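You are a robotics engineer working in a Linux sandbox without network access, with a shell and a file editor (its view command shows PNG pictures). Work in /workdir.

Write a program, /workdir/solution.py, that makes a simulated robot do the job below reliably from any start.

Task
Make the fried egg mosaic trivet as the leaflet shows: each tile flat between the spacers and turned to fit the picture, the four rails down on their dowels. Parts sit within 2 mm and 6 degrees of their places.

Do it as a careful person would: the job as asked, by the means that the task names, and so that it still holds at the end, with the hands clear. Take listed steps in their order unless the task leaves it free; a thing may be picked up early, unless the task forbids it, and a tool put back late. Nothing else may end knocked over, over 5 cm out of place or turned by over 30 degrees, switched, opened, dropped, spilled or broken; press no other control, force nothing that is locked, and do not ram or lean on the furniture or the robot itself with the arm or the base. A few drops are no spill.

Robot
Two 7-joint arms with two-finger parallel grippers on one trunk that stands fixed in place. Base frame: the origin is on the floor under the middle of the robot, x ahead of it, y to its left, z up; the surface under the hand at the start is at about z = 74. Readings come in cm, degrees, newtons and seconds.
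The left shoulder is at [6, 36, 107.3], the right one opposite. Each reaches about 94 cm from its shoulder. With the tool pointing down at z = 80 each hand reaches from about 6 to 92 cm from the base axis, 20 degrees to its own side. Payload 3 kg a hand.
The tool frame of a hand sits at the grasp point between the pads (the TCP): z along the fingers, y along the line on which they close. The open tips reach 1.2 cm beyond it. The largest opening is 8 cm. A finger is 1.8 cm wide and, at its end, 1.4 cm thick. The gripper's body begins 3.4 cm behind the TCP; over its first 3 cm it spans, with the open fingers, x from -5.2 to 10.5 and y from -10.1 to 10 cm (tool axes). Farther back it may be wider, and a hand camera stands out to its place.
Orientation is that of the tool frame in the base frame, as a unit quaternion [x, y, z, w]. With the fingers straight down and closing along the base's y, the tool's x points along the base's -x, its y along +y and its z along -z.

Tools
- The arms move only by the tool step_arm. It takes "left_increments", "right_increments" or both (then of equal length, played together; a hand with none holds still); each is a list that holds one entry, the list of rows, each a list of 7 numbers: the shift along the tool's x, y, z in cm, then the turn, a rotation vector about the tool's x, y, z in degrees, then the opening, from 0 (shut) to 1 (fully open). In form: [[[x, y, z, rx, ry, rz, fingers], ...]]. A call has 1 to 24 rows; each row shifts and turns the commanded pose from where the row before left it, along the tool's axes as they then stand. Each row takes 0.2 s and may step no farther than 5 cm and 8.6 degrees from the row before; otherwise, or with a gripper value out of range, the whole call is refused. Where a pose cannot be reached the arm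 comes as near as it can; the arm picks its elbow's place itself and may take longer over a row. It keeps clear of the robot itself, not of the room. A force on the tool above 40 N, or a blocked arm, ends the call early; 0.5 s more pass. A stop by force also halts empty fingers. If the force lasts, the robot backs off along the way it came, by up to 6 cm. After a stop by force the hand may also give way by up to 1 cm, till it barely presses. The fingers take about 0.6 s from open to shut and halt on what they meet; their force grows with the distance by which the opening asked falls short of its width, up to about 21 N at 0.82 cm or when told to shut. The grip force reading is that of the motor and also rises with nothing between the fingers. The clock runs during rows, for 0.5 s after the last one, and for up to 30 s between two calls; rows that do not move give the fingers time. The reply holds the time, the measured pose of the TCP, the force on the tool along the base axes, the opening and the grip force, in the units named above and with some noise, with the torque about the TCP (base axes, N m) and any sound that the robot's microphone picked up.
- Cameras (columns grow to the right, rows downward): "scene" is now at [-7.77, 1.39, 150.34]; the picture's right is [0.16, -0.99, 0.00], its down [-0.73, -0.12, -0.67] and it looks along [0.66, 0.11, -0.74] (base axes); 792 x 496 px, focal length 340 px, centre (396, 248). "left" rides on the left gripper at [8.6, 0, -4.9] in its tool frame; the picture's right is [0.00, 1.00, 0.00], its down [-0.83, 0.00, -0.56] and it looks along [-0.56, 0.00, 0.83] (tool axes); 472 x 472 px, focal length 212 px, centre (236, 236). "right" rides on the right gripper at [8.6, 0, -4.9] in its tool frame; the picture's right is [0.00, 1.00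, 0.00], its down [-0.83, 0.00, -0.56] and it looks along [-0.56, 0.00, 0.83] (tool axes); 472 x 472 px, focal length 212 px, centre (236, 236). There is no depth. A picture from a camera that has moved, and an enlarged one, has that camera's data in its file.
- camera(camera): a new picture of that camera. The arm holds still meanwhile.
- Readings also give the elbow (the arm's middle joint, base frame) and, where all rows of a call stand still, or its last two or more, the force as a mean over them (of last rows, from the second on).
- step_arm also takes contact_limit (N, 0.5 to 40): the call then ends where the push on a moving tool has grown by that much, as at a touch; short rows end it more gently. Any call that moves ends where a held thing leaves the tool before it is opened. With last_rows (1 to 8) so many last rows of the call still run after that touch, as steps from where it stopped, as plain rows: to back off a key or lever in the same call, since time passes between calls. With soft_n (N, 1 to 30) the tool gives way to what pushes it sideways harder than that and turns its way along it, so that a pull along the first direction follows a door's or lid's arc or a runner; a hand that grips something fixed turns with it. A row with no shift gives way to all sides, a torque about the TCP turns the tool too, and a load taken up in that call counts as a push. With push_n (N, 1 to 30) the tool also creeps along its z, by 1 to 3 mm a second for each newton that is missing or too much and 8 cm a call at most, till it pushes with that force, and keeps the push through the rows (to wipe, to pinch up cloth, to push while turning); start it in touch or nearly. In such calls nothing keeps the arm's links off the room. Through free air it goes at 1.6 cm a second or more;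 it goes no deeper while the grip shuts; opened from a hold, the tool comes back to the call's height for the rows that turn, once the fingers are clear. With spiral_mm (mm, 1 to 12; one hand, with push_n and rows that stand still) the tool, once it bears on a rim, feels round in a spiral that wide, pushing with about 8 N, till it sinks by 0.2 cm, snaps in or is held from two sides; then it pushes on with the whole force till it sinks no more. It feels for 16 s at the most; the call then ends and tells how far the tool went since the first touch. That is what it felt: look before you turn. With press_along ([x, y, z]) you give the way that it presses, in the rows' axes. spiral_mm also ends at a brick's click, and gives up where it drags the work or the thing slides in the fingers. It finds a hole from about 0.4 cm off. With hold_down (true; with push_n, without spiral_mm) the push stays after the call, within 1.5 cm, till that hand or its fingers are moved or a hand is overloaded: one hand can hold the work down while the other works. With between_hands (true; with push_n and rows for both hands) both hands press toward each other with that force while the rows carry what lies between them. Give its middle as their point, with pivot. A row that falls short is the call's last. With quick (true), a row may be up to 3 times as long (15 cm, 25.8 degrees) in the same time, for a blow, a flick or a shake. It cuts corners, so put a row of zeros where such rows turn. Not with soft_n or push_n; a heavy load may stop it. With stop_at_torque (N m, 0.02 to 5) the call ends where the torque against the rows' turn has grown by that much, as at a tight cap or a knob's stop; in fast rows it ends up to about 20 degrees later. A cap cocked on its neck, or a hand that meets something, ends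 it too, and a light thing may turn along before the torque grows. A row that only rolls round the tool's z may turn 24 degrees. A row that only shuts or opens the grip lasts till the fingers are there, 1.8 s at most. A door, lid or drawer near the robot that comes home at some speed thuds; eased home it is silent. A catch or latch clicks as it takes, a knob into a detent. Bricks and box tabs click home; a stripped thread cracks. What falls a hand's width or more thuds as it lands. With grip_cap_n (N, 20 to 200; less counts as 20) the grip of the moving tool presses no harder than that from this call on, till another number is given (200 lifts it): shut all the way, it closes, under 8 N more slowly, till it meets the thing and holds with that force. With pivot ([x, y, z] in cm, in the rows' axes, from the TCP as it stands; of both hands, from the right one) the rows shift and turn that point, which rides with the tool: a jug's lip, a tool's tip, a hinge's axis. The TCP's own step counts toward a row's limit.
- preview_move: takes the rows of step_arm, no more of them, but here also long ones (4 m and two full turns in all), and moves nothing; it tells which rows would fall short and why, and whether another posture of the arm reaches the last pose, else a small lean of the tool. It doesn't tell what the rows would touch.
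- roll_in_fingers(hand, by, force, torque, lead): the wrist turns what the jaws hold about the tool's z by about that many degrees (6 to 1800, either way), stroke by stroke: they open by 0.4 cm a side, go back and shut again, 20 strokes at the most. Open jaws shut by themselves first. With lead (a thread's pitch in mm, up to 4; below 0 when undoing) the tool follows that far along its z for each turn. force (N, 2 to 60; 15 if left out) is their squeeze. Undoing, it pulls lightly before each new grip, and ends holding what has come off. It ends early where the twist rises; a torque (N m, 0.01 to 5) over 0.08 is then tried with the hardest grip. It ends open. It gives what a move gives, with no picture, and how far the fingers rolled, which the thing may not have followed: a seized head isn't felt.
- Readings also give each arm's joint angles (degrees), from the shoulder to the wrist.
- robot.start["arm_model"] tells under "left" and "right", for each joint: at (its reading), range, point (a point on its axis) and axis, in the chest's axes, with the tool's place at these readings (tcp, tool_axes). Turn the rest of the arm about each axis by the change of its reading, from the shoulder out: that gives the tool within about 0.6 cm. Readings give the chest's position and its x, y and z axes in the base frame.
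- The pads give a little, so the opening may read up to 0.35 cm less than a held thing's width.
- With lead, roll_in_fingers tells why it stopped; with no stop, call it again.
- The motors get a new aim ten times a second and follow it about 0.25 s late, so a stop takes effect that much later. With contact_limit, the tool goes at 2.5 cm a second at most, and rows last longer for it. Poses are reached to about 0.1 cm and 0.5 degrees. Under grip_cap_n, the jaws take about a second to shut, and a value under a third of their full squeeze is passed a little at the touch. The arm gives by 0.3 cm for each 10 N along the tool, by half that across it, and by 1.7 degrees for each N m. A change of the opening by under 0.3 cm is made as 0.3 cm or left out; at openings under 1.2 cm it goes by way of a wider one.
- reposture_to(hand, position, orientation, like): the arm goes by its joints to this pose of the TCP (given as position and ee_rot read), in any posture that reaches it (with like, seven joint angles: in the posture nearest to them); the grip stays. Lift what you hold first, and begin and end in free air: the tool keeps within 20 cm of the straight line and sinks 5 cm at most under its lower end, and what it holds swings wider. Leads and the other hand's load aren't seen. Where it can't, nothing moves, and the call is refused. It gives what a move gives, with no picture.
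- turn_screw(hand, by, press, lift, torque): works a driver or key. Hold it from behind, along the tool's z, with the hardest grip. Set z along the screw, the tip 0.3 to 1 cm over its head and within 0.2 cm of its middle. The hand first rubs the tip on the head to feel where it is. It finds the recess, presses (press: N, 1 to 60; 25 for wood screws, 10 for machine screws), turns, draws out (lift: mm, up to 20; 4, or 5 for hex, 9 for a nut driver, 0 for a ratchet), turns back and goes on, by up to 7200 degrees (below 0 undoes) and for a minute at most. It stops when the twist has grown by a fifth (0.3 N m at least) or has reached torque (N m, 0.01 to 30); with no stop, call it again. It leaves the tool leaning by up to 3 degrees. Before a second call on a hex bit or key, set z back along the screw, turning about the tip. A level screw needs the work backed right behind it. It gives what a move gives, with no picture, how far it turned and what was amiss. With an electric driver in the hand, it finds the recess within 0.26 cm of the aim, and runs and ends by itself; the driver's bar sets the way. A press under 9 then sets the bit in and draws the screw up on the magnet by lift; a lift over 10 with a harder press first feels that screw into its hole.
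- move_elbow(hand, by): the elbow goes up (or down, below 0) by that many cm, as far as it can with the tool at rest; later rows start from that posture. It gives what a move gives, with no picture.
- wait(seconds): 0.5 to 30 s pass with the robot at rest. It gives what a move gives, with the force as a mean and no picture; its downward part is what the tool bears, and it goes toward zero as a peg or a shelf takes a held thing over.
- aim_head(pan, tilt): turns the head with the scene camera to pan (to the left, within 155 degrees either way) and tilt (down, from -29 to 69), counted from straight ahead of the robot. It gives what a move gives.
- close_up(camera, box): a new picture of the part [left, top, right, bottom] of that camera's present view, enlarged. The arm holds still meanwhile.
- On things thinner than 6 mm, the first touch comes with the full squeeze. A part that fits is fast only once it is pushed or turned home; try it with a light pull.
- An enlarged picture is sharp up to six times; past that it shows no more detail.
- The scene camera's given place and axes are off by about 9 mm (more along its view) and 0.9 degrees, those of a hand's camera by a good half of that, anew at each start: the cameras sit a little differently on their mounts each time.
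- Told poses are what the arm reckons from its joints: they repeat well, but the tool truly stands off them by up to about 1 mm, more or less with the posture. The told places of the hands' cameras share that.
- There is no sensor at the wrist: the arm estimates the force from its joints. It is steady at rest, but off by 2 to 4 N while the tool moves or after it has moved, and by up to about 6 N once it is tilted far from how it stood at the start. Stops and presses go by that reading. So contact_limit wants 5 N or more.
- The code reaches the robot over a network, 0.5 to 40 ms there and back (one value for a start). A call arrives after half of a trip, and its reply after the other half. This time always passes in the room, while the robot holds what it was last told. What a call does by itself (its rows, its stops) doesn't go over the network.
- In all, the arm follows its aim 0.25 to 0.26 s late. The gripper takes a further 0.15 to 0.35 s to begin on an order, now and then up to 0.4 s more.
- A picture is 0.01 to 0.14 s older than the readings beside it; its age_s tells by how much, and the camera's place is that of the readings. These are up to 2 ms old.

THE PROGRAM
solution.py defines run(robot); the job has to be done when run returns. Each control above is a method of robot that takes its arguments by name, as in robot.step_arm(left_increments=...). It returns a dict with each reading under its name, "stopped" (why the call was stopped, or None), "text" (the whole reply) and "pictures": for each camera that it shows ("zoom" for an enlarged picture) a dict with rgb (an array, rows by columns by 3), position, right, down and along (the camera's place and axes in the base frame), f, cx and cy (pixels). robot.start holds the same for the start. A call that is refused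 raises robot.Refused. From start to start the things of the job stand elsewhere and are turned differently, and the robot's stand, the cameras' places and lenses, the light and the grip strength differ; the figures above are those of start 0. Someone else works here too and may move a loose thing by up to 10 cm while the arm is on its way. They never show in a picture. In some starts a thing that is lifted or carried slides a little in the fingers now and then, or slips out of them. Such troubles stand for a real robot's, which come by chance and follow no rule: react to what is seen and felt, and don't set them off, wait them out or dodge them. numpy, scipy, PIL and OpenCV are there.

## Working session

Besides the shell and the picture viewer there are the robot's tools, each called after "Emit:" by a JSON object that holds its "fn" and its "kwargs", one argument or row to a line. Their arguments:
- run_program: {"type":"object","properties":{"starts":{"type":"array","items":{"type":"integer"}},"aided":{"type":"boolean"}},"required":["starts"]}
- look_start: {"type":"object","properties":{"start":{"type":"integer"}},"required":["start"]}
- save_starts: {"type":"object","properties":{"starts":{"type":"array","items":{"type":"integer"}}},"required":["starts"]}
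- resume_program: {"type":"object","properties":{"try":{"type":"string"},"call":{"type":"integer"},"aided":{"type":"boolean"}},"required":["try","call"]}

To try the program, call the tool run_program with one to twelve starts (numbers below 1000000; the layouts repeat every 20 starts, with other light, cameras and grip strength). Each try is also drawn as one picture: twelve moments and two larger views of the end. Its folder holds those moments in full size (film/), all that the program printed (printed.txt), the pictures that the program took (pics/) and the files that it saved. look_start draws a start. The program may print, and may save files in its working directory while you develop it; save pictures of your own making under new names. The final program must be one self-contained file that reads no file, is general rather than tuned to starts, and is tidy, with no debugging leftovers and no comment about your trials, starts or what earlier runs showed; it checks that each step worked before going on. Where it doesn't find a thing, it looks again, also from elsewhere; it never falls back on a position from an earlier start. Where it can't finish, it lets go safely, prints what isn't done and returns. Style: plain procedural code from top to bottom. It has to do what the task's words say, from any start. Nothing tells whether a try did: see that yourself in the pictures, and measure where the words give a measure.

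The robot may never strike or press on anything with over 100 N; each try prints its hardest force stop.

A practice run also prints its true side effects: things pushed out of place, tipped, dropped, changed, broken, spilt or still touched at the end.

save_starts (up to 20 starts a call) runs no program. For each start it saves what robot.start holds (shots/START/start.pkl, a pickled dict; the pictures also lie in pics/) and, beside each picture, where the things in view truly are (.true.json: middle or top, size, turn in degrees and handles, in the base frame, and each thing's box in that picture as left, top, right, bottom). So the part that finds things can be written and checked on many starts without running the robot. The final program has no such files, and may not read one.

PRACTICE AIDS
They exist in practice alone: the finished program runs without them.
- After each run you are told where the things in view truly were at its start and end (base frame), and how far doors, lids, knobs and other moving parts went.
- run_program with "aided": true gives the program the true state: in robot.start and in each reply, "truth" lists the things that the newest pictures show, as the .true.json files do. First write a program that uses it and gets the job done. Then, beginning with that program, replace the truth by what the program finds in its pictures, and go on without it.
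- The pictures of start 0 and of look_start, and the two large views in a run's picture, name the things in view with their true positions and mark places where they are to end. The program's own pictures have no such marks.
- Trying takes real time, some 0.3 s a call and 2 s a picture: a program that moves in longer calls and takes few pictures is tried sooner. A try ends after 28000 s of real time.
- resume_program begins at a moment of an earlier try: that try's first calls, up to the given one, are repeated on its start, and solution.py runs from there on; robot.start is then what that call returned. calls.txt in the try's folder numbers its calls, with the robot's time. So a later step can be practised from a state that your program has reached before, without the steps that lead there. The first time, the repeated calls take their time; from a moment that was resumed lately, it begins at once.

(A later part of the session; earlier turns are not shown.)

```bash
cd /workdir && cat src/f_work.py
```

```text
# ---------------------------------------------------------------- taking and setting down

def is_holding(job, hand, kind):
    return job[hand]["opening"] == 0 and abs(job["now"][f"{hand}_width"] - SIZE[kind][1] + 0.1) < 0.35


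def underside(kind, pose):
    return pose @ pose_at(z=-SIZE[kind][2])


def sight_part(job, hand, part):
    """Look at a part from just above its grip; the part as it lies now, or None if it is gone."""
    kind, view = part["kind"], look(job, hand)
    update_loose_parts(job, view, part["pose"][:2, 3], 9)
    now = next((other for other in job["loose"] if other["kind"] == kind
                and same_pose(kind, other["pose"], part["pose"], 1.5, 15)), None)
    if now is not None and not lies_on_mat(now):
        close = look_closely(job, hand, view, top_points(kind, now["pose"]))
        now.update(fit_freely(now["views"][-2:] + [close], kind, now["pose"]))
        if now["score"] < 0.35:
            job["loose"] = [other for other in job["loose"] if other is not now]
            return None
    return now


def take(job, plan):
    """Grip the planned part where it lies now; tell whether the hand holds it."""
    hand, kind, planned = plan["hand"], plan["part"]["kind"], plan["part"]["pose"]
    job[hand]["opening"] = opening_for(kind)
    if not travel(job, hand, raised(planned @ plan["grip"], LOOK_HEIGHT)):
        return False
    part = sight_part(job, hand, plan["part"])
    if part is None:
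        return False
    pose = laid_flat(kind, part["pose"]) if lies_on_mat(part) else part["pose"]
    half_turns = round(wrap(yaw_of(planned) - yaw_of(pose)) / 180)
    tool = pose @ pose_at(yaw=180 * half_turns) @ plan["grip"]
    if finger_room(raised(tool, 0.2), opening_for(kind), obstacles(job, part)) < 0.1:
        return False
    if not (shift(job, hand, tool @ pose_at(z=-2.0)) and shift(job, hand, tool, 0.3, contact_limit=2 * TOUCH_N)):
        return False
    set_fingers(job, hand, SIZE[kind][1] + 0.3)
    set_fingers(job, hand, 0.0)
    if not is_holding(job, hand, kind):
        set_fingers(job, hand, opening_for(kind) + 1)
        return False
    job["loose"] = [other for other in job["loose"] if other is not part]
    return True


def carry(job, plan):
    """Lift the held part and bring it over its goal; tell whether it got there."""
    hand, kind = plan["hand"], plan["part"]["kind"]
    load = top_points(kind, underside(kind, inverse(plan["grip"])))

    def lifted(tool):
        return raised(tool, max(CARRY_Z - apply(tool, load)[:, 2].min(), 0.5))

    return (shift(job, hand, lifted(tool_pose(job, hand)), 1.0)
            and travel(job, hand, lifted(plan["goal"] @ plan["grip"]), load, 2.5)
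            and is_holding(job, hand, kind))


def sight_held(job, plan):
    """The poses of the held part and of the base from one place, each None if not made out."""
    hand, kind = plan["hand"], plan["part"]["kind"]
    tool, view = tool_pose(job, hand), look(job, hand)
    points = top_points(kind, tool @ inverse(plan["grip"]))
    close = view if kind == "rail" else look_closely(job, hand, view, points)
    held, share = fit_held(close, kind, tool, plan["grip"])
    base = track_base(job, without(view, kind, held))
    return held if share > 0.6 and face_match(close, kind, held) > 0.3 else None, base


def let_go(job, hand, kind):
    shift(job, hand, raised(tool_pose(job, hand), 0.08))
    set_fingers(job, hand, SIZE[kind][1] + 0.7)
    rise_to(job, hand, tool_pose(job, hand)[2, 3] + LOOK_HEIGHT)


def set_aside(job, plan):
    """Set the held part down on the mat at the plan's goal; tell whether it got there."""
    hand, kind = plan["hand"], plan["part"]["kind"]
    tool = plan["goal"] @ plan["grip"]
    if shift(job, hand, raised(tool, 0.8), 0.4, contact_limit=2 * TOUCH_N):
        shift(job, hand, raised(tool, -0.6), 0.1, contact_limit=TOUCH_N)
    if not is_holding(job, hand, kind):
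        return False
    let_go(job, hand, kind)
    job["loose"].append({"kind": kind, "pose": laid_flat(kind, plan["goal"])})
    return True


def put_back(job, plan):
    """Lay a held part that cannot go on down again where it came from, or else on a free place."""
    hand, part = plan["hand"], plan["part"]
    places = [part["pose"]] if lies_on_mat(part) else []
    places += sorted(free_places(job, part["kind"]), key=lambda place: apart(place, tool_pose(job, hand)))
    places = [place for place in places if np.isfinite(strain(job, hand, place @ plan["grip"]))]
    plan["goal"] = places[0] if places else part["pose"]
    carry(job, plan)
    return is_holding(job, hand, part["kind"]) and set_aside(job, plan)


# ---------------------------------------------------------------- fitting parts into their slots

def lower_into_slot(job, plan, seated):
    """Lower the tool toward the pose at which its part is home; tell whether the part has entered."""
    hand, kind, depth = plan["hand"], plan["part"]["kind"], TIP - plan["grip"][2, 3]

    def height():
        return tool_pose(job, hand)[2, 3] - seated[2, 3]

    if shift(job, hand, raised(seated, 1.4), 1.0, contact_limit=2 * TOUCH_N):
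        shift(job, hand, raised(seated, -0.3), 0.1, contact_limit=TOUCH_N)
    note("down", kind=kind, depth=TIP - plan["grip"][2, 3], left=height(), miss=six_of(inverse(seated) @ tool_pose(job, hand)))
    if kind != "rail":
        return height() < max(0.6, depth + 0.35)
    if 0.85 < height() < RAIL[2] + 0.2 and depth < 1.0 and is_holding(job, hand, kind):
        steer(job, hand, [tool_pose(job, hand)] * 2, push_n=PRESS_N[0], spiral_mm=3)
        note("spiral", left=height())
    return height() < 0.85


def insert(job, plan):
    """Line the held part up with its slot by sight and let it go there; tell whether it entered."""
    hand, kind = plan["hand"], plan["part"]["kind"]
    level_enough, tries = 1.2 if kind == "rail" else 2.5, 0
    for _ in range(5):
        held, base = sight_held(job, plan)
        if held is None or base is None:
            return False
        tool = tool_pose(job, hand)
        plan["grip"] = inverse(held) @ tool
        seat, bottom = underside(kind, base @ plan["local"]), underside(kind, held)
        slant = tilt_of(held) if kind != "rail" else abs(np.degrees(held[2, 0]))
        if slant < level_enough:
            bottom = levelled(bottom, bottom[2, 3])
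        seated = levelled(seat, seat[2, 3]) @ inverse(bottom) @ tool
        if apart(seat, bottom) < 0.5 and slant < level_enough:
            if lower_into_slot(job, plan, seated) and is_holding(job, hand, kind):
                let_go(job, hand, kind)
                return True
            tries += 1
            shift(job, hand, raised(tool_pose(job, hand), 0.4), 0.2)
            rise_to(job, hand, seated[2, 3] + CARRY_Z)
            if tries == 2 or not is_holding(job, hand, kind):
                return False
        if not shift(job, hand, raised(seated, CARRY_Z), 1.0):
            return False
    return False


def hover_over(job, hand, pose):
    """Bring the open hand over a part on the base to look at it."""
    cost, touch = best_touch(job, hand, [pose])
    rise_to(job, hand, LOOK_HEIGHT + 1)
    job[hand]["opening"] = FULL_OPENING / 2
    return np.isfinite(cost) and travel(job, hand, raised(pose @ touch, LOOK_HEIGHT - 0.5))


def touch_part(job, hand, poses, force):
    """Set shut fingers on the middle of a part at the first pose; tell whether they bear on it."""
    cost, touch = best_touch(job, hand, poses)
    tool = poses[0] @ touch
    job[hand]["opening"] = 0.0
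    if not np.isfinite(cost) or not travel(job, hand, raised(tool, 4.0)):
        return False
    return not (shift(job, hand, raised(tool, 1.0), 0.5, contact_limit=force)
                and shift(job, hand, raised(tool, -0.7), 0.1, contact_limit=force))


def slide_part(job, hand, start, goal):
    """Press shut fingers on a part and slide it from one level pose to another."""
    if touch_part(job, hand, [start, goal], TOUCH_N):
        tool = tool_pose(job, hand)
        end = goal @ inverse(start) @ tool
        way = line(hand, tool, end, max(0.08, apart(start, goal) / 19), 1.5)[:20]
        steer(job, hand, way + [end] * 4, push_n=TOUCH_N + 1)
        note("slid", z=tip_height(tool_pose(job, hand), 0), F=np.array(job["now"][hand + "_force"]))
    rise_to(job, hand, LOOK_HEIGHT + 1)


def sight_slot(job, hand, slot):
    """The pose of the part at a slot, in the slot's frame, or None if none is made out."""
    view = look(job, hand)
    base = locate_base(job, view)
    if base is None:
        return None
    kind, seat = slot["kind"], base @ slot["local"]
    close = view if kind == "rail" else look_closely(job, hand, view, top_points(kind, seat))
    pose, share = fit_part([close], kind, seat, (0.4, 0.4, 0.3, 5, 5, 5), (0.5, 0.3, 0.2, 0.12, 0.08))
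    note("slot", name=slot["name"], off=six_of(inverse(seat) @ pose), share=share, face=face_match(close, kind, pose))
    return inverse(seat) @ pose if share > 0.5 and face_match(close, kind, pose) > 0.4 else None


def is_within(offset, distance, turn, tilt):
    return apart(offset, np.eye(4)) < distance and abs(yaw_of(offset)) < turn and tilt_of(offset) < tilt


def press_home(job, hand, slot):
    """Press a rail down on its dowels; tell whether the fingers feel it lie on the plate."""
    def height_under_press(along, force):
        touched = touch_part(job, hand, [job["base"] @ slot["local"] @ pose_at(along)], force)
        height = tip_height(tool_pose(job, hand), 0.0) - RAIL[2]
        note("pressed", height=height, touched=touched)
        rise_to(job, hand, LOOK_HEIGHT + 1)
        return height if touched else np.inf

    if height_under_press(0, PRESS_N[0]) < 0.15:
        return True
    for along in (-DOWEL_APART / 2, DOWEL_APART / 2):
        height_under_press(along, PRESS_N[1])
    return height_under_press(0, PRESS_N[0]) < 0.25


def settle(job, hand, slot):
    """Check that a part sits in its slot, and help it in if it nearly does."""
    for _ in range(4):
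        offset = sight_slot(job, hand, slot)
        if offset is None:
            return False
        if slot["kind"] == "rail":
            return is_within(offset, 0.4, 1.5, 10) and press_home(job, hand, slot)
        if is_within(offset, 0.2, 4, 2.5) and offset[2, 3] < 0.22:
            return True
        if not is_within(offset, 1.0, 20, 18):
            return False
        seat = job["base"] @ slot["local"]
        top = (seat @ offset)[2, 3]
        slide_part(job, hand, levelled(seat @ offset, top), levelled(seat, top))
        hover_over(job, hand, seat)
    return False


# ---------------------------------------------------------------- the job

def deliver(job, plan):
    """Bring the held part to its goal; tell whether it lies there."""
    if not carry(job, plan):
        return False
    if plan["slot"] is None:
        return set_aside(job, plan)
    plan["slot"]["filled"] = insert(job, plan) and settle(job, plan["hand"], plan["slot"])
    return plan["slot"]["filled"]


def recover(job, plan, slots):
    """After a failed delivery: lay the part down if it is still held, else find where it fell."""
    hand, kind = plan["hand"], plan["part"]["kind"]
    if is_holding(job, hand, kind):
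        job[hand]["setbacks"].append(plan["goal"] @ plan["grip"])
        if put_back(job, plan):
            look_down_on(job, hand, job["base"][:2, 3], 18.0)
            return
    part = find_stray(job, hand, kind, (tool_pose(job, hand) @ inverse(plan["grip"]))[:2, 3])
    for slot in slots:
        likely = slot is plan["slot"] if part is None else any(
            is_within(inverse(job["base"] @ local) @ part["pose"], 0.7, 12, 18) for local in ways_in(slot))
        if likely and hover_over(job, hand, job["base"] @ slot["local"]) and settle(job, hand, slot):
            slot["filled"] = True
            job["loose"] = [other for other in job["loose"] if other is not part]


def look_again_for(job, hand, kind, pose):
    """Strike the part at this pose off the list and find out afresh how it lies."""
    job["loose"] = [part for part in job["loose"] if part["kind"] != kind or apart(part["pose"], pose) > 1.4]
    if missing_parts(job, kind) > 0:
        find_stray(job, hand, kind, pose[:2, 3])


def clear_part(job, plan):
    """Slide a part out from where the fingers have no room beside it."""
    hand, part = plan["hand"], plan["part"]
    make_way_for(job, hand)
    start, goal = plan["way"]
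    slide_part(job, hand, start, goal)
    job[hand]["setbacks"].append(goal)
    part["pose"] = goal
    look_again_for(job, hand, part["kind"], goal)


def do_step(job, step):
    """Fill the slots of one step of the leaflet; tell whether all are filled."""
    kind, search_turns = step[0]["kind"], [-40, 30, -80]
    for _ in range(3 * len(step) + 10):
        slots = [slot for slot in step if not slot["filled"]]
        if not slots:
            return True
        plan = plan_next(job, slots)
        if plan is None:
            if not search_turns:
                return False
            search_mat(job, kind, search_turns.pop(0))
        elif "way" in plan:
            clear_part(job, plan)
        elif not take(job, plan):
            job[plan["hand"]]["setbacks"].append(plan["part"]["pose"] @ plan["grip"])
            look_again_for(job, plan["hand"], kind, plan["part"]["pose"])
        elif not deliver(job, plan):
            recover(job, plan, slots)
    return False


def review(job):
    """Look over the whole base, and more closely at each filled slot that does not look right."""
    hand = min(HANDS, key=lambda hand: apart(tool_pose(job, hand), job["base"]))
    view, base = look_down_on(job, hand, job["base"][:2, 3], 14.0)
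    for slot in filled_slots(job) if base is not None else ():
        seat = base @ slot["local"]
        pose, share = fit_part([view], slot["kind"], seat, (0.2, 0.2, 0.05, 1, 1, 3), (0.3, 0.2, 0.12))
        face = face_match(view, slot["kind"], pose)
        if share < 0.4 or face < 0.4 or not is_within(inverse(seat) @ pose, 0.3, 5, 6):
            note("doubt", name=slot["name"], off=six_of(inverse(seat) @ pose), share=share, face=face)
            if hover_over(job, hand, seat):
                slot["filled"] = settle(job, hand, slot)


def build_trivet(job):
    """Do the leaflet's steps in their order, going back to one that has come undone."""
    for _ in range(2 * len(job["steps"])):
        unfinished = [step for step in job["steps"] if not all(slot["filled"] for slot in step)]
        if not unfinished or not do_step(job, unfinished[0]):
            return
        review(job)


def clear_hand(job, hand):
    """Lower whatever the hand still holds until it rests, let it go, and take the hand away."""
    tool, width = tool_pose(job, hand), job["now"][f"{hand}_width"]
    if job[hand]["opening"] == 0 and width > 0.5:
        shift(job, hand, raised(tool, MAT_Z + TIP - tool[2, 3]), 0.2, contact_limit=TOUCH_N)
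        set_fingers(job, hand, width + 2 * FINGER_GAP)
    park(job, hand)


def run(robot):
    job = {"robot": robot, "now": robot.start, "steps": leaflet_steps(), "loose": [],
           "leaflet": pose_at(110, 0, TABLE_Z)}
    for hand in HANDS:
        job[hand] = {"plate_z": PLATE_Z_GUESS, "mount": np.eye(4), "tint": (1.0, 1.0, 1.0),
                     "opening": FULL_OPENING, "setbacks": []}
    try:
        if get_ready(job):
            build_trivet(job)
        else:
            print("The trivet's base could not be made out.")
    except robot.Refused as refusal:
        print(f"The robot refused a call: {refusal}")
    for hand in HANDS:
        clear_hand(job, hand)
    missing = [slot["name"] for step in job["steps"] for slot in step if not slot["filled"]]
    print(f"Not in place: {', '.join(missing)}." if missing else "The trivet is finished.")
```

```bash
cd /workdir && cat src/b_vision.py
```

```text
# ---------------------------------------------------------------- pictures

def view_of(picture, plate_z, mount=np.eye(4), tint=(1.0, 1.0, 1.0), blockers=()):
    """A picture with its camera's corrected pose and with colours in which the mat is grey."""
    told = np.eye(4)
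    axes = np.stack([picture["right"], picture["down"], picture["along"]], 1)
    told[:3, :3] = Rotation.from_matrix(axes).as_matrix()
    told[:3, 3] = np.asarray(picture["position"]) - (0, 0, plate_z)
    rgb = cv2.GaussianBlur(picture["rgb"].astype(np.float32), (0, 0), 0.6) / np.float32(tint)
    return {"rgb": rgb, "told": told, "camera": told @ mount, "f": picture["f"],
            "centre": np.array([picture["cx"], picture["cy"]]), "blockers": list(blockers)}


def project(view, points):
    """Pixels and depths of points."""
    local = apply(inverse(view["camera"]), points)
    depth = np.maximum(local[..., 2], 1e-3)
    return view["centre"] + view["f"] * local[..., :2] / depth[..., None], depth


def in_sight(view, points):
    pixels, depth = project(view, points)
    size = np.array(view["rgb"].shape[1::-1])
    inside = (pixels > 3).all(-1) & (pixels < size - 3).all(-1) & (depth > 1)
    return inside & ~hidden(view["camera"][:3, 3], points, view["blockers"])


def colours_at(view, pixels):
    """The colours at a two-dimensional array of pixels."""
    where = np.clip(pixels - 0.5, -9, 9999).astype(np.float32)
    return cv2.remap(view["rgb"], where, None, cv2.INTER_CUBIC, borderMode=cv2.BORDER_REPLICATE)


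def chroma(rgb):
    """Logarithms of red and of blue against green."""
    logs = np.log(np.maximum(rgb, 0) + 4)
    return logs[..., 0] - logs[..., 1], logs[..., 2] - logs[..., 1]


def mat_tint(picture):
    """The colour of the green mat in this camera, scaled to a green of 1; None if not in view."""
    view = view_of(picture, PLATE_Z_GUESS)
    points = grid_of(np.arange(30, 95, 0.7), np.arange(-45, 60, 0.7), MAT_Z)
    rgb = colours_at(view, project(view, points)[0])[in_sight(view, points)]
    red, blue = chroma(rgb)
    green = (red < -0.02) & (blue < -0.08) & (red + blue < -0.2) & (rgb[:, 1] > 40)
    if green.sum() < 300:
        return None
    green &= red < np.median(red[green]) + 0.05
    return np.median(rgb[green] / rgb[green][:, 1:2], 0)


def ramp(value, none, full):
    return np.clip((value - none) / (full - none), 0, 1)


def colour_classes(rgb):
    """How much each colour looks like each material, from 0 to 1, whatever its brightness."""
    red, blue = chroma(rgb)
    lit = ramp(rgb.max(-1), 25, 45)
    bluish = ramp(blue - red, 0.22, 0.45)
    return {
        "mat": ramp(red, 0.11, 0.06) * ramp(blue, 0.15, 0.09),
        "white": ramp(red, -0.06, 0.02) * ramp(blue, -0.08, 0.04) * ramp(red + blue, 0.08, 0.18)
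        * ramp(red, 0.4, 0.3) * (1 - bluish) * lit,
        "blue": bluish * ramp(blue, 0.25, 0.4) * lit,
        "yellow": ramp(blue, -0.3, -0.6) * ramp(red, -0.02, 0.06) * ramp(rgb[..., 1], 50, 80),
        "wood": ramp(red, 0.1, 0.2) * ramp(red - blue, 0.2, 0.35) * ramp(blue, -0.95, -0.7) * lit,
    }


def plan_view(view, centre, half, z, step):
    """The picture laid onto a level plane around centre, with a map for each material."""
    points = grid_of(centre[0] + np.arange(-half[0], half[0], step),
                     centre[1] + np.arange(-half[1], half[1], step), z)
    rgb = colours_at(view, project(view, points)[0])
    seen = in_sight(view, points)
    maps = {name: (value * seen).astype(np.float32) for name, value in colour_classes(rgb).items()}
    light = np.maximum(rgb[..., 1], 1)
    mat_mean = (light * maps["mat"]).sum() / max(maps["mat"].sum(), 1) or 100.0
    mat_light = ((cv2.GaussianBlur(light * maps["mat"], (0, 0), 2.0 / step) + 0.02 * mat_mean)
                 / (cv2.GaussianBlur(maps["mat"], (0, 0), 2.0 / step) + 0.02))
    return {**maps, "points": points, "seen": seen, "light": light, "step": step,
            "over_mat": light / mat_light}


def stencil(step, reach, yaw):
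    """A square of points around the origin, in the axes of a thing turned by yaw."""
    span = np.arange(-round(reach / step), round(reach / step) + 1) * step
    return apply(pose_at(yaw=-yaw), grid_of(span, span))


def outside_by(points, half):
    """How far points lie outside a rectangle with these half sides."""
    return (np.abs(points[..., :2]) - half).max(-1)


def correlate(image, weights):
    return cv2.filter2D(np.float32(image), -1, np.float32(weights), borderType=cv2.BORDER_CONSTANT)


def mean_under(image, mask):
    return correlate(image, mask / mask.sum())


def peaks(score, least, spacing):
    """Indices of the local maxima of a map that are at least spacing apart, the best first."""
    found = []
    tops = np.argwhere((score >= least) & (score == maximum_filter(score, 5)))
    for top in sorted(map(tuple, tops), key=lambda index: -score[index]):
        if all(np.hypot(top[0] - i, top[1] - j) >= spacing for i, j in found):
            found.append(top)
    return found


# ---------------------------------------------------------------- fitting models to edges

def find_edges(view, rows, reach):
    """For each sample: the pixel of the strongest edge within reach, its normal, its contrast."""
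    points, outward = rows[:, :3], rows[:, 3:6]
    pixels, depth = project(view, points)
    along = project(view, points + 0.01 * np.cross((0, 0, 1), outward))[0] - pixels
    along /= np.linalg.norm(along, axis=1, keepdims=True) + 1e-12
    normal = along[:, ::-1] * (1, -1)
    normal *= np.sign(((project(view, points + 0.01 * outward)[0] - pixels) * normal).sum(1))[:, None]
    step = np.maximum(reach * view["f"] / depth, 2.0) / 16
    line = pixels[:, None] + (step[:, None] * np.arange(-22, 23))[..., None] * normal[:, None]
    profile = np.mean([colours_at(view, line + k * along[:, None]) for k in (-1, 0, 1)], 0)
    slope = gaussian_filter1d(profile, 2.0, axis=1, order=1)[:, 6:-6]
    mix = rows[:, 6:9]
    fall = np.where(mix.any(1)[:, None], -np.einsum("nsc,nc->ns", slope, mix),
                    np.linalg.norm(slope, axis=2) * 0.6)
    best = np.argmax(fall * (1 - 0.4 * np.linspace(-1, 1, 33) ** 2), 1)
    index = np.clip(best, 1, 31)
    before, top, after = (fall[np.arange(len(rows)), index + k] for k in (-1, 0, 1))
    shift = np.clip(0.5 * (before - after) / np.minimum(before - 2 * top + after, -1e-6), -1, 1)
    contrast = top * np.hypot(5.0, 2.5 / step) * (best == index)
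    return pixels + ((index - 16 + shift) * step)[:, None] * normal, normal, contrast


def fit_model(views, guess, edges_for, spread, reaches):
    """The pose at which a model's edges lie on those of the pictures, and the share that does.

    edges_for(eye, reach) gives the model's samples. spread tells how far the guess may be off,
    in cm and degrees along the model's axes. The search narrows through the reaches.
    """
    def pose_with(change):
        return guess @ pose_of(change[:3], change[3:])

    def misses(change, matches):
        pose = pose_with(change)
        return np.concatenate([((project(view, apply(pose, points))[0] - pixels) * normals).sum(1) / noise
                               for view, points, pixels, normals, noise in matches])

    change, prior, share = np.zeros(6), np.diag(1 / np.square(spread)), 0.0
    for reach in reaches:
        pose, matches, weights, expected = pose_with(change), [], [], 0.0
        for view in views:
            rows = edges_for(apply(inverse(pose), view["camera"][:3, 3]), reach)
            rows = rows[in_sight(view, apply(pose, rows[:, :3]))]
            if len(rows) < 8:
                continue
            pixels, normals, contrast = find_edges(view, moved_samples(pose, rows), reach)
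            noise = 0.4 + 0.015 * view["f"] / project(view, apply(pose, rows[:, :3]))[1]
            matches.append((view, rows[:, :3], pixels, normals, noise))
            weights.append(rows[:, 9] * ramp(contrast, 6, 20))
            expected += rows[:, 9].sum()
        if not matches:
            return guess, 0.0
        weights = np.concatenate(weights)
        for scale in np.geomspace(max(1.0, 12 * reach), max(1.0, 3 * reach), 4):
            miss = misses(change, matches)
            slopes = np.stack([(misses(change + 1e-3 * axis, matches) - miss) / 1e-3
                               for axis in np.eye(6)], 1)
            weighted = slopes.T * weights / (1 + (miss / scale) ** 2) ** 2
            change -= np.linalg.solve(weighted @ slopes + prior, weighted @ miss + prior @ change)
        share = (weights * (np.abs(misses(change, matches)) < 1.5)).sum() / expected
    return pose_with(change), share


def in_any_light(rows):
    """The samples without the demand that white be brighter than what lies beside it."""
    rows = rows.copy()
    rows[(rows[:, 6:9] == FALLS["white"]).all(1), 6:9] = FALLS["any"]
    return rows


def fit_part(views, kind, guess, spread, reaches):
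    rows, plain = PART_EDGES[kind], in_any_light(PART_EDGES[kind])
    return fit_model(views, guess, lambda eye, reach: rows if reach > 0.25 else plain, spread, reaches)


def fit_held(view, kind, tool, grip):
    """Fit a part in the hand's shade; it may have slid or tipped between the pads."""
    along, across, _ = np.abs(apply(inverse(grip), PART_EDGES[kind][:, :3])).T
    rows = PART_EDGES[kind][(along > FINGER_HALF_WIDTH + 0.3) | (across < SIZE[kind][1] / 2 - 0.3)]
    eye = apply(grip @ inverse(tool), view["camera"][:3, 3])
    rows = np.vstack([in_any_light(rows), lower_edges(kind, eye)])
    see_through = (rows[:, 6:9] == FALLS["hole"]).all(1) & (rows[:, 3] * np.sign(eye[0]) > 0.6)
    best = (None, 0.0)
    for slide, sink, tip in SLIDES:
        guess = tool @ pose_of((slide, 0, sink), (0, tip * TILE[0] / SIZE[kind][0], 0)) @ inverse(grip)
        pose, share = fit_model([view], guess, lambda eye, reach: rows[~see_through],
                                (0.2, 0.2, 0.15, 2, 2, 1), (0.25, 0.15, 0.1, 0.08))
        if best[0] is None or share > best[1] + 0.03:
            best = (pose, share)
        if share > 0.88:
            break
    return best


def fit_base(view, guess, filled, spread, reaches):
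    """Fit the base, helped by the parts in its filled slots, which have some play."""
    boxes = {slot["name"]: part_box(slot["kind"], slot["local"], 0.12) for slot in filled}
    rails = [slot["name"] for slot in filled if slot["kind"] == "rail"]

    def visible(eye, rows, names):
        return rows[~hidden(eye, rows[:, :3], [boxes[name] for name in names] + DOWEL_BOXES)]

    def edges_for(eye, reach):
        rows = [visible(eye, base_edges(eye, reach < 0.6), boxes)]
        for slot in filled:
            own = moved_samples(slot["local"], PART_EDGES[slot["kind"]], 0.2)
            rows.append(visible(eye, own, [name for name in rails if name != slot["name"]]))
        return np.vstack(rows)

    return fit_model([view], guess, edges_for, spread, reaches)


def without(view, kind, pose):
    """The view with what this part covers left out."""
    return {**view, "blockers": view["blockers"] + [part_box(kind, pose, 0.15)]}


def face_match(view, kind, pose):
    """How well the picture shows the colours of this part's top face, from 0 to 1."""
    if kind == "rail":
        points = grid_of(np.r_[-8:-6.9:0.5, -5:5.1:0.5, 7:8.1:0.5], (-0.4, 0, 0.4))
        regions = {"wood": np.ones(points.shape[:2], bool)}
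    else:
        points = grid_of(*[np.linspace(-1.55, 1.55, 14)] * 2)
        depth = paint_depth(kind, points)
        regions = {paint_of(kind): depth > 0.12, "white": depth < -0.12}
    points = apply(pose, points)
    seen = in_sight(view, points)
    classes = colour_classes(colours_at(view, project(view, points)[0]))
    if any((region & seen).sum() < 0.3 * region.sum() for region in regions.values()):
        return 0.0
    return float(np.mean([classes[name][region & seen].mean() for name, region in regions.items()]))


def shows_holes(view, pose):
    """Whether a rail's top face is dark at those of its holes that are in sight."""
    points = apply(pose, grid_of((-DOWEL_APART / 2, DOWEL_APART / 2), [0.0]) + grid_of([0.0], (0, -0.8, 0.8))[..., [1, 0, 2]])
    red = colours_at(view, project(view, points)[0])[in_sight(view, points).all(1), :, 0]
    return len(red) > 0 and bool((red[:, 0] < 0.75 * red[:, 1:].mean(1)).all())


# ---------------------------------------------------------------- finding things

def spot_bases(view, centre, half):
    """Rough poses of wooden square rims with no mat inside them, the likeliest first."""
    plan = plan_view(view, centre, half, 0.0, 0.3)
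    scores = []
    for yaw in range(-45, 45, 3):
        out = outside_by(stencil(0.3, 17, yaw), PLATE_HALF)
        rim, ring = (out < 0) & (out > -1.5), (out > 0.3) & (out < 2.2)
        rim_seen, ring_seen = (np.maximum(mean_under(plan["seen"], m), 0.6) for m in (rim, ring))
        scores.append(mean_under(plan["wood"], rim) / rim_seen
                      * mean_under(plan["seen"] - plan["wood"], ring) / ring_seen
                      * ramp(mean_under(plan["mat"], out < 0), 0.4, 0.0))
    turn = np.argmax(scores, 0) * 3 - 45
    return [pose_at(*plan["points"][top], turn[top]) for top in peaks(np.max(scores, 0), 0.3, 5)[:3]]


def part_template(kind, yaw):
    """Weights for the maps of a plan view that score a part of this kind and turn."""
    points = stencil(PLAN_STEP, SIZE[kind][0] / 2 + 1.5, yaw)
    out = outside_by(points, SIZE[kind][:2] / 2)
    if kind == "rail":
        ring = (out > 0.2) & (out < 1.4)
        return {"bar": (out < 0) / (out < 0).sum() - 0.7 * ring / ring.sum()}
    ring, painted = (out > 0.1) & (out < 0.45), paint_depth(kind, points) > 0
    regions = {"glaze": (out < 0) & ~painted, paint_of(kind): (out < 0) & painted}
    return {name: 0.5 * region / region.sum() - 0.3 * ring / ring.sum() for name, region in regions.items()}


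TEMPLATES = {kind: {yaw: part_template(kind, yaw) for yaw in (range(0, 180, 4) if kind == "rail" else range(0, 360, 8))}
             for kind in SIZE}


def spot_parts(plan, kind, least):
    """Rough poses of parts of this kind whose top faces lie in the plane of the plan view."""
    maps = {**plan, "glaze": plan["white"] * ramp(plan["over_mat"], 1.2, 1.55),
            "bar": plan["wood"] * (0.6 + 0.4 * ramp(plan["over_mat"], 0.6, 1.0))}
    scores = [sum(correlate(maps[name], weights) for name, weights in template.items())
              for template in TEMPLATES[kind].values()]
    turn = np.array(list(TEMPLATES[kind]))[np.argmax(scores, 0)]
    return [pose_at(*plan["points"][top], turn[top]) for top in peaks(np.max(scores, 0), least, 0.9 / PLAN_STEP)]


def spot_leaflet(views, base):
    """The pose of the leaflet's foot, with x toward its back, or None."""
    rises = []
    for view in views:
        plan = plan_view(view, base[:2, 3] + (23, 0), (13, 36), TABLE_Z, 0.25)
        usable = plan["seen"] & (cv2.GaussianBlur(plan["white"], (0, 0), 1) > 0.4)
        light = np.log(plan["light"])
        rise = np.zeros(light.shape)
        rise[2:-2] = (light[4:] - light[:-4]) * (usable[4:] & usable[:-4])
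        rises.append(rise.clip(-0.4, 0.4))
    rise, points = np.max(rises, 0), plan["points"]
    best = (0.0, None)
    for yaw in np.arange(-20, 20.1, 1.0):
        local = stencil(0.25, 21, yaw)
        line = (np.abs(local[..., 0]) < 0.25) & (np.abs(local[..., 1]) < 20)
        score = mean_under(rise, line)
        top = np.unravel_index(np.argmax(score), score.shape)
        if score[top] > best[0]:
            best = (score[top], pose_at(*points[top], yaw))
    return best[1] if best[0] > 0.1 else None


def solve_mount(sightings, base):
    """The camera's offset from its told pose, and the base's pose, that fit all sightings.

    A sighting is the told pose of the camera and the base's pose in the true camera's axes.
    """
    def unpack(values):
        return pose_of(values[:3], values[3:6]), base @ pose_at(*values[6:8], yaw=values[8])

    def misses(values):
        offset, pose = unpack(values)
        errors = [six_of(inverse(pose) @ told @ offset @ seen) / (0.06, 0.06, 0.003 * told[2, 3], 0.2, 0.2, 0.2)
                  for told, seen in sightings]
        return np.concatenate(errors + [values[:6] / 2.0])

    solution = least_squares(misses, np.zeros(9), loss="soft_l1", f_scale=2.0)
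    return *unpack(solution.x), float(np.sqrt(np.mean(solution.fun[:-6] ** 2)))
```

```bash
cd /workdir && cat src/c_arms.py && cat hooks.py && cat build.py && cat dev.py && cat lg2.sh && ls runs | tail -30
```

```text
# ---------------------------------------------------------------- what the arms can do

def shoulder_of(hand):
    return SHOULDER * (1, SIDE[hand], 1) - (0, 0, PLATE_Z_GUESS)


def azimuth(hand, point):
    ahead, aside = point[:2] - shoulder_of(hand)[:2]
    return np.degrees(np.arctan2(aside, ahead))


def middle_yaw(hand, point):
    """The tool's yaw at this point when the wrist is in the middle of its range."""
    return azimuth(hand, point) + SIDE[hand] * ROLL_MIDDLE


def stance_of(hand, tool):
    """A tool pose as x, y, z, lean about x and y, and the yaw within the wrist's range."""
    lean = np.cross(tool[:3, 2], (0, 0, 1))
    lean *= tilt_of(tool) / (np.linalg.norm(lean) + 1e-12)
    yaw = yaw_of(pose_of((0, 0, 0), -lean) @ tool @ POINTING_DOWN)
    middle = middle_yaw(hand, tool[:3, 3])
    return np.r_[tool[:3, 3], lean[:2], middle + wrap(yaw - middle)]


def tool_of(stance):
    return pose_of(stance[:3], (*stance[3:5], 0)) @ pose_at(yaw=stance[5]) @ POINTING_DOWN


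def upright(point, yaw):
    return pose_at(*point, yaw) @ POINTING_DOWN


def spare_reach(hand, tool):
    wrist = tool[:3, 3] - WRIST_BEHIND_TCP * tool[:3, 2] - shoulder_of(hand)
    along = wrist @ tool[:3, 2]
    return WRIST_REACH - np.hypot(along, np.linalg.norm(wrist - along * tool[:3, 2]) - WRIST_BESIDE_TCP)


def spare_roll(hand, tool):
    return ROLL_HALF_RANGE - abs(stance_of(hand, tool)[5] - middle_yaw(hand, tool[:3, 3]))


def leaflet_room(job, points):
    """The least distance of these points from the leaflet."""
    ahead, aside, height = apply(inverse(job["leaflet"]), points).T
    in_front = height * np.sin(LEAFLET_LEAN) - ahead * np.cos(LEAFLET_LEAN)
    return np.maximum(in_front, np.abs(aside) - LEAFLET_HALF).min()


def setbacks_at(job, hand, pose):
    """A cost for each time that something has gone wrong for this hand at this pose."""
    return 4 * sum(np.abs(pose - other).max() < 0.3 for other in job[hand]["setbacks"])


def strain(job, hand, tool):
    """How near this pose is to the arm's limits and to the things around; infinite beyond them."""
    reach = spare_reach(hand, tool)
    if reach < 1.0:
        return np.inf
    roll = spare_roll(hand, tool) - tilt_of(tool)
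    hull = apply(tool, HAND_HULL)
    room = leaflet_room(job, hull)
    if roll < 8 or room < 0.3 or hull[:, 2].min() < RAIL[2] + 0.2:
        return np.inf
    return 3 * ramp(reach, 6, 1) + 3 * ramp(roll, 35, 8) + 6 * ramp(room, 2.0, 0.3) + setbacks_at(job, hand, tool)


def tip_height(tool, opening):
    """The height of the lowest corner of the fingertips."""
    half = opening / 2 + FINGER_THICK
    return apply(tool, grid_of((-FINGER_HALF_WIDTH, FINGER_HALF_WIDTH), (-half, half), TIP))[..., 2].min()


# ---------------------------------------------------------------- moving

def tool_pose(job, hand):
    pose = np.eye(4)
    pose[:3, :3] = Rotation.from_quat(job["now"][f"{hand}_ee_rot"]).as_matrix()
    pose[:3, 3] = job["now"][f"{hand}_position"]
    return raised(pose, -job[hand]["plate_z"])


def rows_through(job, hand, poses):
    poses = [tool_pose(job, hand), *poses]
    return [[*map(float, six_of(inverse(a) @ b)), job[hand]["opening"] / FULL_OPENING]
            for a, b in zip(poses, poses[1:])]


def steer(job, hand, poses, **options):
    """Go through the poses, one a row, and tell whether nothing stopped the hand."""
    rows = rows_through(job, hand, poses)
    for first in range(0, len(rows), 24):
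        job["now"] = job["robot"].step_arm(**{f"{hand}_increments": [rows[first:first + 24]]}, **options)
        if job["now"]["stopped"]:
            return False
    return True


def line(hand, start, goal, pace=4.0, turn_pace=8.0):
    """Poses from start to goal, at most pace apart, that keep the wrist within its range."""
    a, b = stance_of(hand, start), stance_of(hand, goal)
    turn = np.linalg.norm((b - a)[3:5]) + abs(b[5] - a[5])
    count = int(max(1, np.ceil(np.linalg.norm((b - a)[:3]) / pace), np.ceil(turn / turn_pace)))
    return [tool_of(a + (b - a) * (n + 1) / count) for n in range(count)]


def shift(job, hand, goal, pace=4.0, **options):
    return steer(job, hand, line(hand, tool_pose(job, hand), goal, pace), **options)


def travel(job, hand, goal, load=np.zeros((0, 3)), pace=4.0):
    """Go to the goal, drawing back from the leaflet to turn; load holds points of a held part."""
    def room(tool):
        return leaflet_room(job, apply(tool, np.vstack([HAND_HULL, load])))

    start = tool_pose(job, hand)
    least = min(room(start), room(goal), 1.5) - 0.1
    for back in range(0, 22, 3):
        corners = [start, pose_at(-back) @ start, pose_at(-back) @ goal, goal] if back else [start, goal]
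        poses = [pose for a, b in zip(corners, corners[1:]) for pose in line(hand, a, b, pace)]
        if min(map(room, poses)) > least:
            break
    if not steer(job, hand, poses + [goal]):
        return False
    miss = six_of(inverse(goal) @ tool_pose(job, hand))
    return np.linalg.norm(miss[:3]) < 1.0 and np.linalg.norm(miss[3:]) < 4.0


def rise_to(job, hand, z):
    """Lift the TCP straight up to at least this height."""
    tool = tool_pose(job, hand)
    return tool[2, 3] > z - 0.3 or shift(job, hand, raised(tool, z - tool[2, 3]), 1.5)


def set_fingers(job, hand, opening):
    job[hand]["opening"] = float(np.clip(opening, 0, FULL_OPENING))
    steer(job, hand, [tool_pose(job, hand)])


def is_reachable(job, hand, poses):
    """Ask the robot whether the hand can go through these poses."""
    poses = [tool_pose(job, hand), *poses]
    way = [pose for a, b in zip(poses, poses[1:]) for pose in line(hand, a, b, 40.0, 80.0)]
    reply = job["robot"].preview_move(**{f"{hand}_increments": [rows_through(job, hand, way)[:24]]})
    return "short" not in reply["text"]


def park(job, hand):
    """Take the hand high up and out to its own side."""
    rise_to(job, hand, LOOK_HEIGHT)
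    tool = tool_pose(job, hand)
    goal = upright((42, 40 * SIDE[hand], 28), 0)
    if apart(tool, goal) > 2:
        travel(job, hand, raised(pose_at(*(goal - tool)[:2, 3] * 0.2) @ tool, max(0, 20 - tool[2, 3])))
        travel(job, hand, goal)


def make_way_for(job, hand):
    for other in HANDS:
        if other != hand:
            park(job, other)
    rise_to(job, hand, LOOK_HEIGHT)

# ======== development hooks ========
import pickle as _pk, time as _tm, traceback as _tb
_LOG=open('log.txt','w'); _J={}; _PICS=[]; _N=[0]
def _f(v):
    if isinstance(v,np.ndarray):
        if v.shape==(4,4): v=six_of(v)
        return '['+' '.join(f'{x:.2f}' for x in v.ravel())+']'
    if isinstance(v,(float,np.floating)): return f'{v:.2f}'
    if isinstance(v,(tuple,list)): return '('+', '.join(map(_f,v))+')'
    if isinstance(v,dict): return '{'+', '.join(f'{k}:{_f(x)}' for k,x in v.items() if k in('kind','pose','name','hand','part','slot','cost','goal'))+'}'
    return str(v)
def note(tag,**k):
    j=_J.get('job'); t=j['now'].get('time_s',0) if j else 0
    _LOG.write(f'{_N[0]:4d} {t:6.1f} {tag} '+' '.join(f'{a}={_f(b)}' for a,b in k.items())+'\n'); _LOG.flush()
class _Robot:
    def __init__(s,r): s._r=r; s.start=r.start; s.Refused=r.Refused
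    def __getattr__(s,name):
        fn=getattr(s._r,name)
        def call(**k):
            r=fn(**k); _N[0]+=1
            if r.get('stopped'):
                h='left' if 'left_increments' in k else 'right'
                note('STOP',why=r['stopped'][8:75],at=np.array(r.get(h+'_position',[0])),F=np.array(r.get(h+'_force',[0])),w=r.get(h+'_width'))
            if name=='preview_move' and 'short' in r['text']: note('preview',text=r['text'][:200])
            if 'sound' in r.get('text','') or 'heard' in r.get('text',''): note('sound',text=[l for l in r['text'].split('\n') if 'sound' in l or 'heard' in l][0][:150])
            if 'truth' in r and r['truth'] and name in('camera','close_up'): _J['truth']=r['truth']
            return r
        return call
def _trace(name,show=lambda a,r:{'r':r}):
    fn=globals().get(name)
    if fn is None: return
    def w(*a,**k):
        if a and isinstance(a[0],dict) and 'robot' in a[0]: _J['job']=a[0]
        r=fn(*a,**k); d=show(a,r)
        if d is not None: note(name,**d)
        return r
    globals()[name]=w
_hv=hand_view
def hand_view(job,hand,picture):
    v=_hv(job,hand,picture); v['n']=_N[0]
    _PICS.append(dict(n=_N[0],hand=hand,jpg=cv2.imencode('.png',picture['rgb'])[1],pic={k:x for k,x in picture.items() if k!='rgb'},arm=dict(job[hand]),tool=tool_pose(job,hand),width=job['now'][hand+'_width'],base=job['base'],filled=[s['name'] for s in filled_slots(job)],loose=list(job['loose']),leaflet=job['leaflet'],truth=_J.get('truth')))
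    return v
_fp=fit_part; _FITS=[]
def fit_part(views,kind,guess,spread,reaches):
    r=_fp(views,kind,guess,spread,reaches); _FITS.append(dict(n=views[-1].get('n'),kind=kind,guess=guess,pose=r[0],share=r[1],spread=spread)); return r
_fh=fit_held
def fit_held(view,kind,tool,grip):
    r=_fh(view,kind,tool,grip); _FITS.append(dict(n=view.get('n'),kind=kind,guess=tool@inverse(grip),pose=r[0],share=r[1],spread=(0.3,))); return r
def job_from(robot,run,n):
    P,F=_pk.load(open(f'/workdir/runs/{run}/dbg.pkl','rb'))
    job={"robot": robot, "now": robot.start, "steps": leaflet_steps(), "loose": []}
    for p in P:
        if p['n']>n: break
        job[p['hand']]=dict(p['arm'],setbacks=[]); job['base']=p['base']; job['leaflet']=p['leaflet']; job['loose']=p['loose']; filled=p['filled']
    job['mat']=P[0]['base']@pose_at(MAT_SHIFT)
    for st in job['steps']:
        for s in st: s['filled']=s['name'] in filled
    _J['job']=job; return job
_fb=fit_base
def fit_base(view,guess,*a,**k):
    r=_fb(view,guess,*a,**k); _FITS.append(dict(n=view.get('n'),kind='base',guess=guess,pose=r[0],share=r[1])); return r
def _last(kind):
    fs=[f for f in _FITS if (f['kind']=='base')==(kind=='base')]; f=fs[-1]
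    if kind=='base': f=max([g for g in fs if g['n']==f['n']],key=lambda g:g['share'])
    return (inverse(f['guess'])@f['pose'],f['share'])
def _plan(a,r):
    if r is None: return {'r':None}
    return dict(hand=r['hand'],to=r['slot']['name'] if r['slot'] else r['goal'],part=r['part']['pose'][:2,3],grip=r['grip']@POINTING_DOWN,cost=r['cost'])
_trace('find_base',lambda a,r:dict(r=r,base=a[0].get('base')))
_trace('survey',lambda a,r:dict(hand=a[1],n=r and len(r),mount=a[0][a[1]]['mount'],z=a[0][a[1]]['plate_z'],base=a[0]['base']))
_trace('get_ready',lambda a,r:dict(r=r,leaflet=a[0]['leaflet'],kinds=''.join(sorted(p['kind'][0] for p in a[0]['loose']))))
_trace('plan_direct',_plan); _trace('plan_relay',_plan); _trace('plan_rescue',_plan)
_trace('plan_roll',lambda a,r:dict(r=r and (r['hand'],r['part']['pose'],(r['way'][1]-r['way'][0])[:2,3],r['cost'])))
_trace('plan_clearing',lambda a,r:dict(r=r and (r['hand'],r['part']['pose'],(r['way'][1]-r['way'][0])[:2,3],r['cost']))); _trace('put_back'); _trace('search_mat',lambda a,r:dict(kind=a[1],missing=missing_parts(a[0],a[1]))); _trace('search_base',lambda a,r:dict(r=r) if filled_slots(a[0]) else None)
for _n in ('take','carry','insert','travel','settle'): _trace(_n,lambda a,r:None if r else dict(r=r))
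_trace('sight_part',lambda a,r:dict(r=None if r is None else inverse(a[2]['pose'])@r['pose']))
_trace('sight_held',lambda a,r:dict(ok=[x is not None for x in r],held=_last('part'),base=_last('base')))
_run=run
def run(robot):
    t0=_tm.time()
    try: (globals().get('experiment') or _run)(_Robot(robot))
    except Exception: note('EXC',tb=_tb.format_exc()); print(_tb.format_exc()[-600:])
    finally:
        note('end',real=_tm.time()-t0); _pk.dump((_PICS,_FITS),open('dbg.pkl','wb'))
_trace('spot_stray',lambda a,r:dict(centre=a[3],r=r and r['pose'],score=r and r['score'],side=r and r['on_side'],truth=[(t['name'][0],t['centre'],t['yaw'],t['tilt']) for t in _J.get('truth') or [] if a[2] in t['name'] and np.hypot(*(np.array(t['centre'][:2])-a[3]))<7]))

import random as _rd, os as _os
_INJ=float(open('/workdir/inject.txt').read()) if _os.path.exists('/workdir/inject.txt') else 0
_steer=steer; _carry=carry
def steer(job,hand,poses,**o):
    if _J.get('drop') and len(poses)>3 and not o:
        kind=_J.pop('drop'); rows=rows_through(job,hand,poses)
        near=[i for i,p in enumerate(poses) if apart(p,job['base'])<(17 if kind=='rail' else 13)] or [0]
        k=max(0,_rd.choice(near)-2); job[hand]['opening']=SIZE[kind][1]+.5
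        rows=[r[:6]+[job[hand]['opening']/8 if i>=k else 0] for i,r in enumerate(rows[:k+3])]
        for f in range(0,len(rows),24): job['now']=job['robot'].step_arm(**{hand+'_increments':[rows[f:f+24]]})
        note('INJECT',at=(inverse(job['base'])@tool_pose(job,hand))[:2,3]); return False
    return _steer(job,hand,poses,**o)
_sh=shift
def shift(job,hand,goal,pace=4.0,**o): return _steer(job,hand,line(hand,tool_pose(job,hand),goal,pace),**o)
def carry(job,plan):
    if _rd.random()<_INJ*(1.6 if plan['part']['kind']=='rail' else 1) and lies_on_mat(plan['part']): _J['drop']=plan['part']['kind']
    r=_carry(job,plan); _J.pop('drop',None); return r
import glob,sys
src=''.join(open(f).read() for f in sorted(glob.glob('/workdir/src/*.py')))
import re
if 'final' in sys.argv: src=re.sub(r'(?m)^ *note\(.*\n','',src)
else:
    for f in sys.argv[1:]: src+='\n'+open(f).read()
    src+=open('/workdir/hooks.py').read()
open('/workdir/solution.py','w').write(src); compile(src,'solution.py','exec'); print(len(src.split('\n')),'lines')
import pickle, sys, time, json, glob
from PIL import Image
from sheet import sheet
import os
SRC=''.join(open(f).read() for f in sorted(glob.glob('/workdir/src/*.py')))
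exec(SRC)
np.set_printoptions(suppress=True,linewidth=160)
def toolpose(p):
    T=np.eye(4); T[:3,:3]=Rotation.from_quat(p['quat']).as_matrix(); T[:3,3]=p['tcp']; return T
def draw(view, pts, im=None, col=(255,0,0), s=2, raw=None):
    if im is None:
        im=cv2.resize(raw if raw is not None else np.clip(view['rgb'],0,255).astype(np.uint8),None,fx=s,fy=s,interpolation=cv2.INTER_CUBIC)
    for u,v in project(view,pts)[0].reshape(-1,2):
        if 0<=u*s<im.shape[1] and 0<=v*s<im.shape[0]: cv2.circle(im,(int(u*s*16-8),int(v*s*16-8)),12,col,-1,cv2.LINE_AA,4)
    return im
def truths(s):
    out=[]
    for f in glob.glob(f'shots/{s}/pics/*.true.json'):
        for t in json.load(open(f))['things']:
            if not any(t['centre']==o['centre'] for o in out): out.append(t)
    return out
def load(run):
    d=glob.glob(f'/workdir/runs/*{run}*')[-1] if not os.path.isdir(run) else run
    P,F=pickle.load(open(d+'/dbg.pkl','rb')); return {p['n']:p for p in P},F
def pview(p):
    pic=dict(p['pic'],rgb=cv2.imdecode(p['jpg'],1)); a=p['arm']
    v=view_of(pic,a['plate_z'],a['mount'],a['tint'],hand_boxes(p['tool'],p['width'])); v['raw']=pic['rgb']; return v
python /workdir/lg.py "$@" | grep -v -E '^[0-9]+ [lr] [a-z0-9 ]+ c[0-9.]+( off[-0-9.,]+)?( h)+ d[0-9.]+ l[-0-9.]+ ok$' | grep -v -E 'survey hand.* n=[0-9]|travel r=False|carry r=False|pressed height=-?(0|\.0[0-9]) touched=True|it sank and bears|^ ok$'
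008_start2
008_start5
009_start2
009_start5
010_start2
011_start0
011_start10
012_start0
013_start1
013_start13
013_start4
013_start9
014_start1
015_start4
016_start4
017_start13
018_start14
018_start3
018_start6
018_start7
019_start11
019_start12
019_start15
019_start16
019_start17
019_start18
019_start19
019_start8
020_start18
020_start19
```

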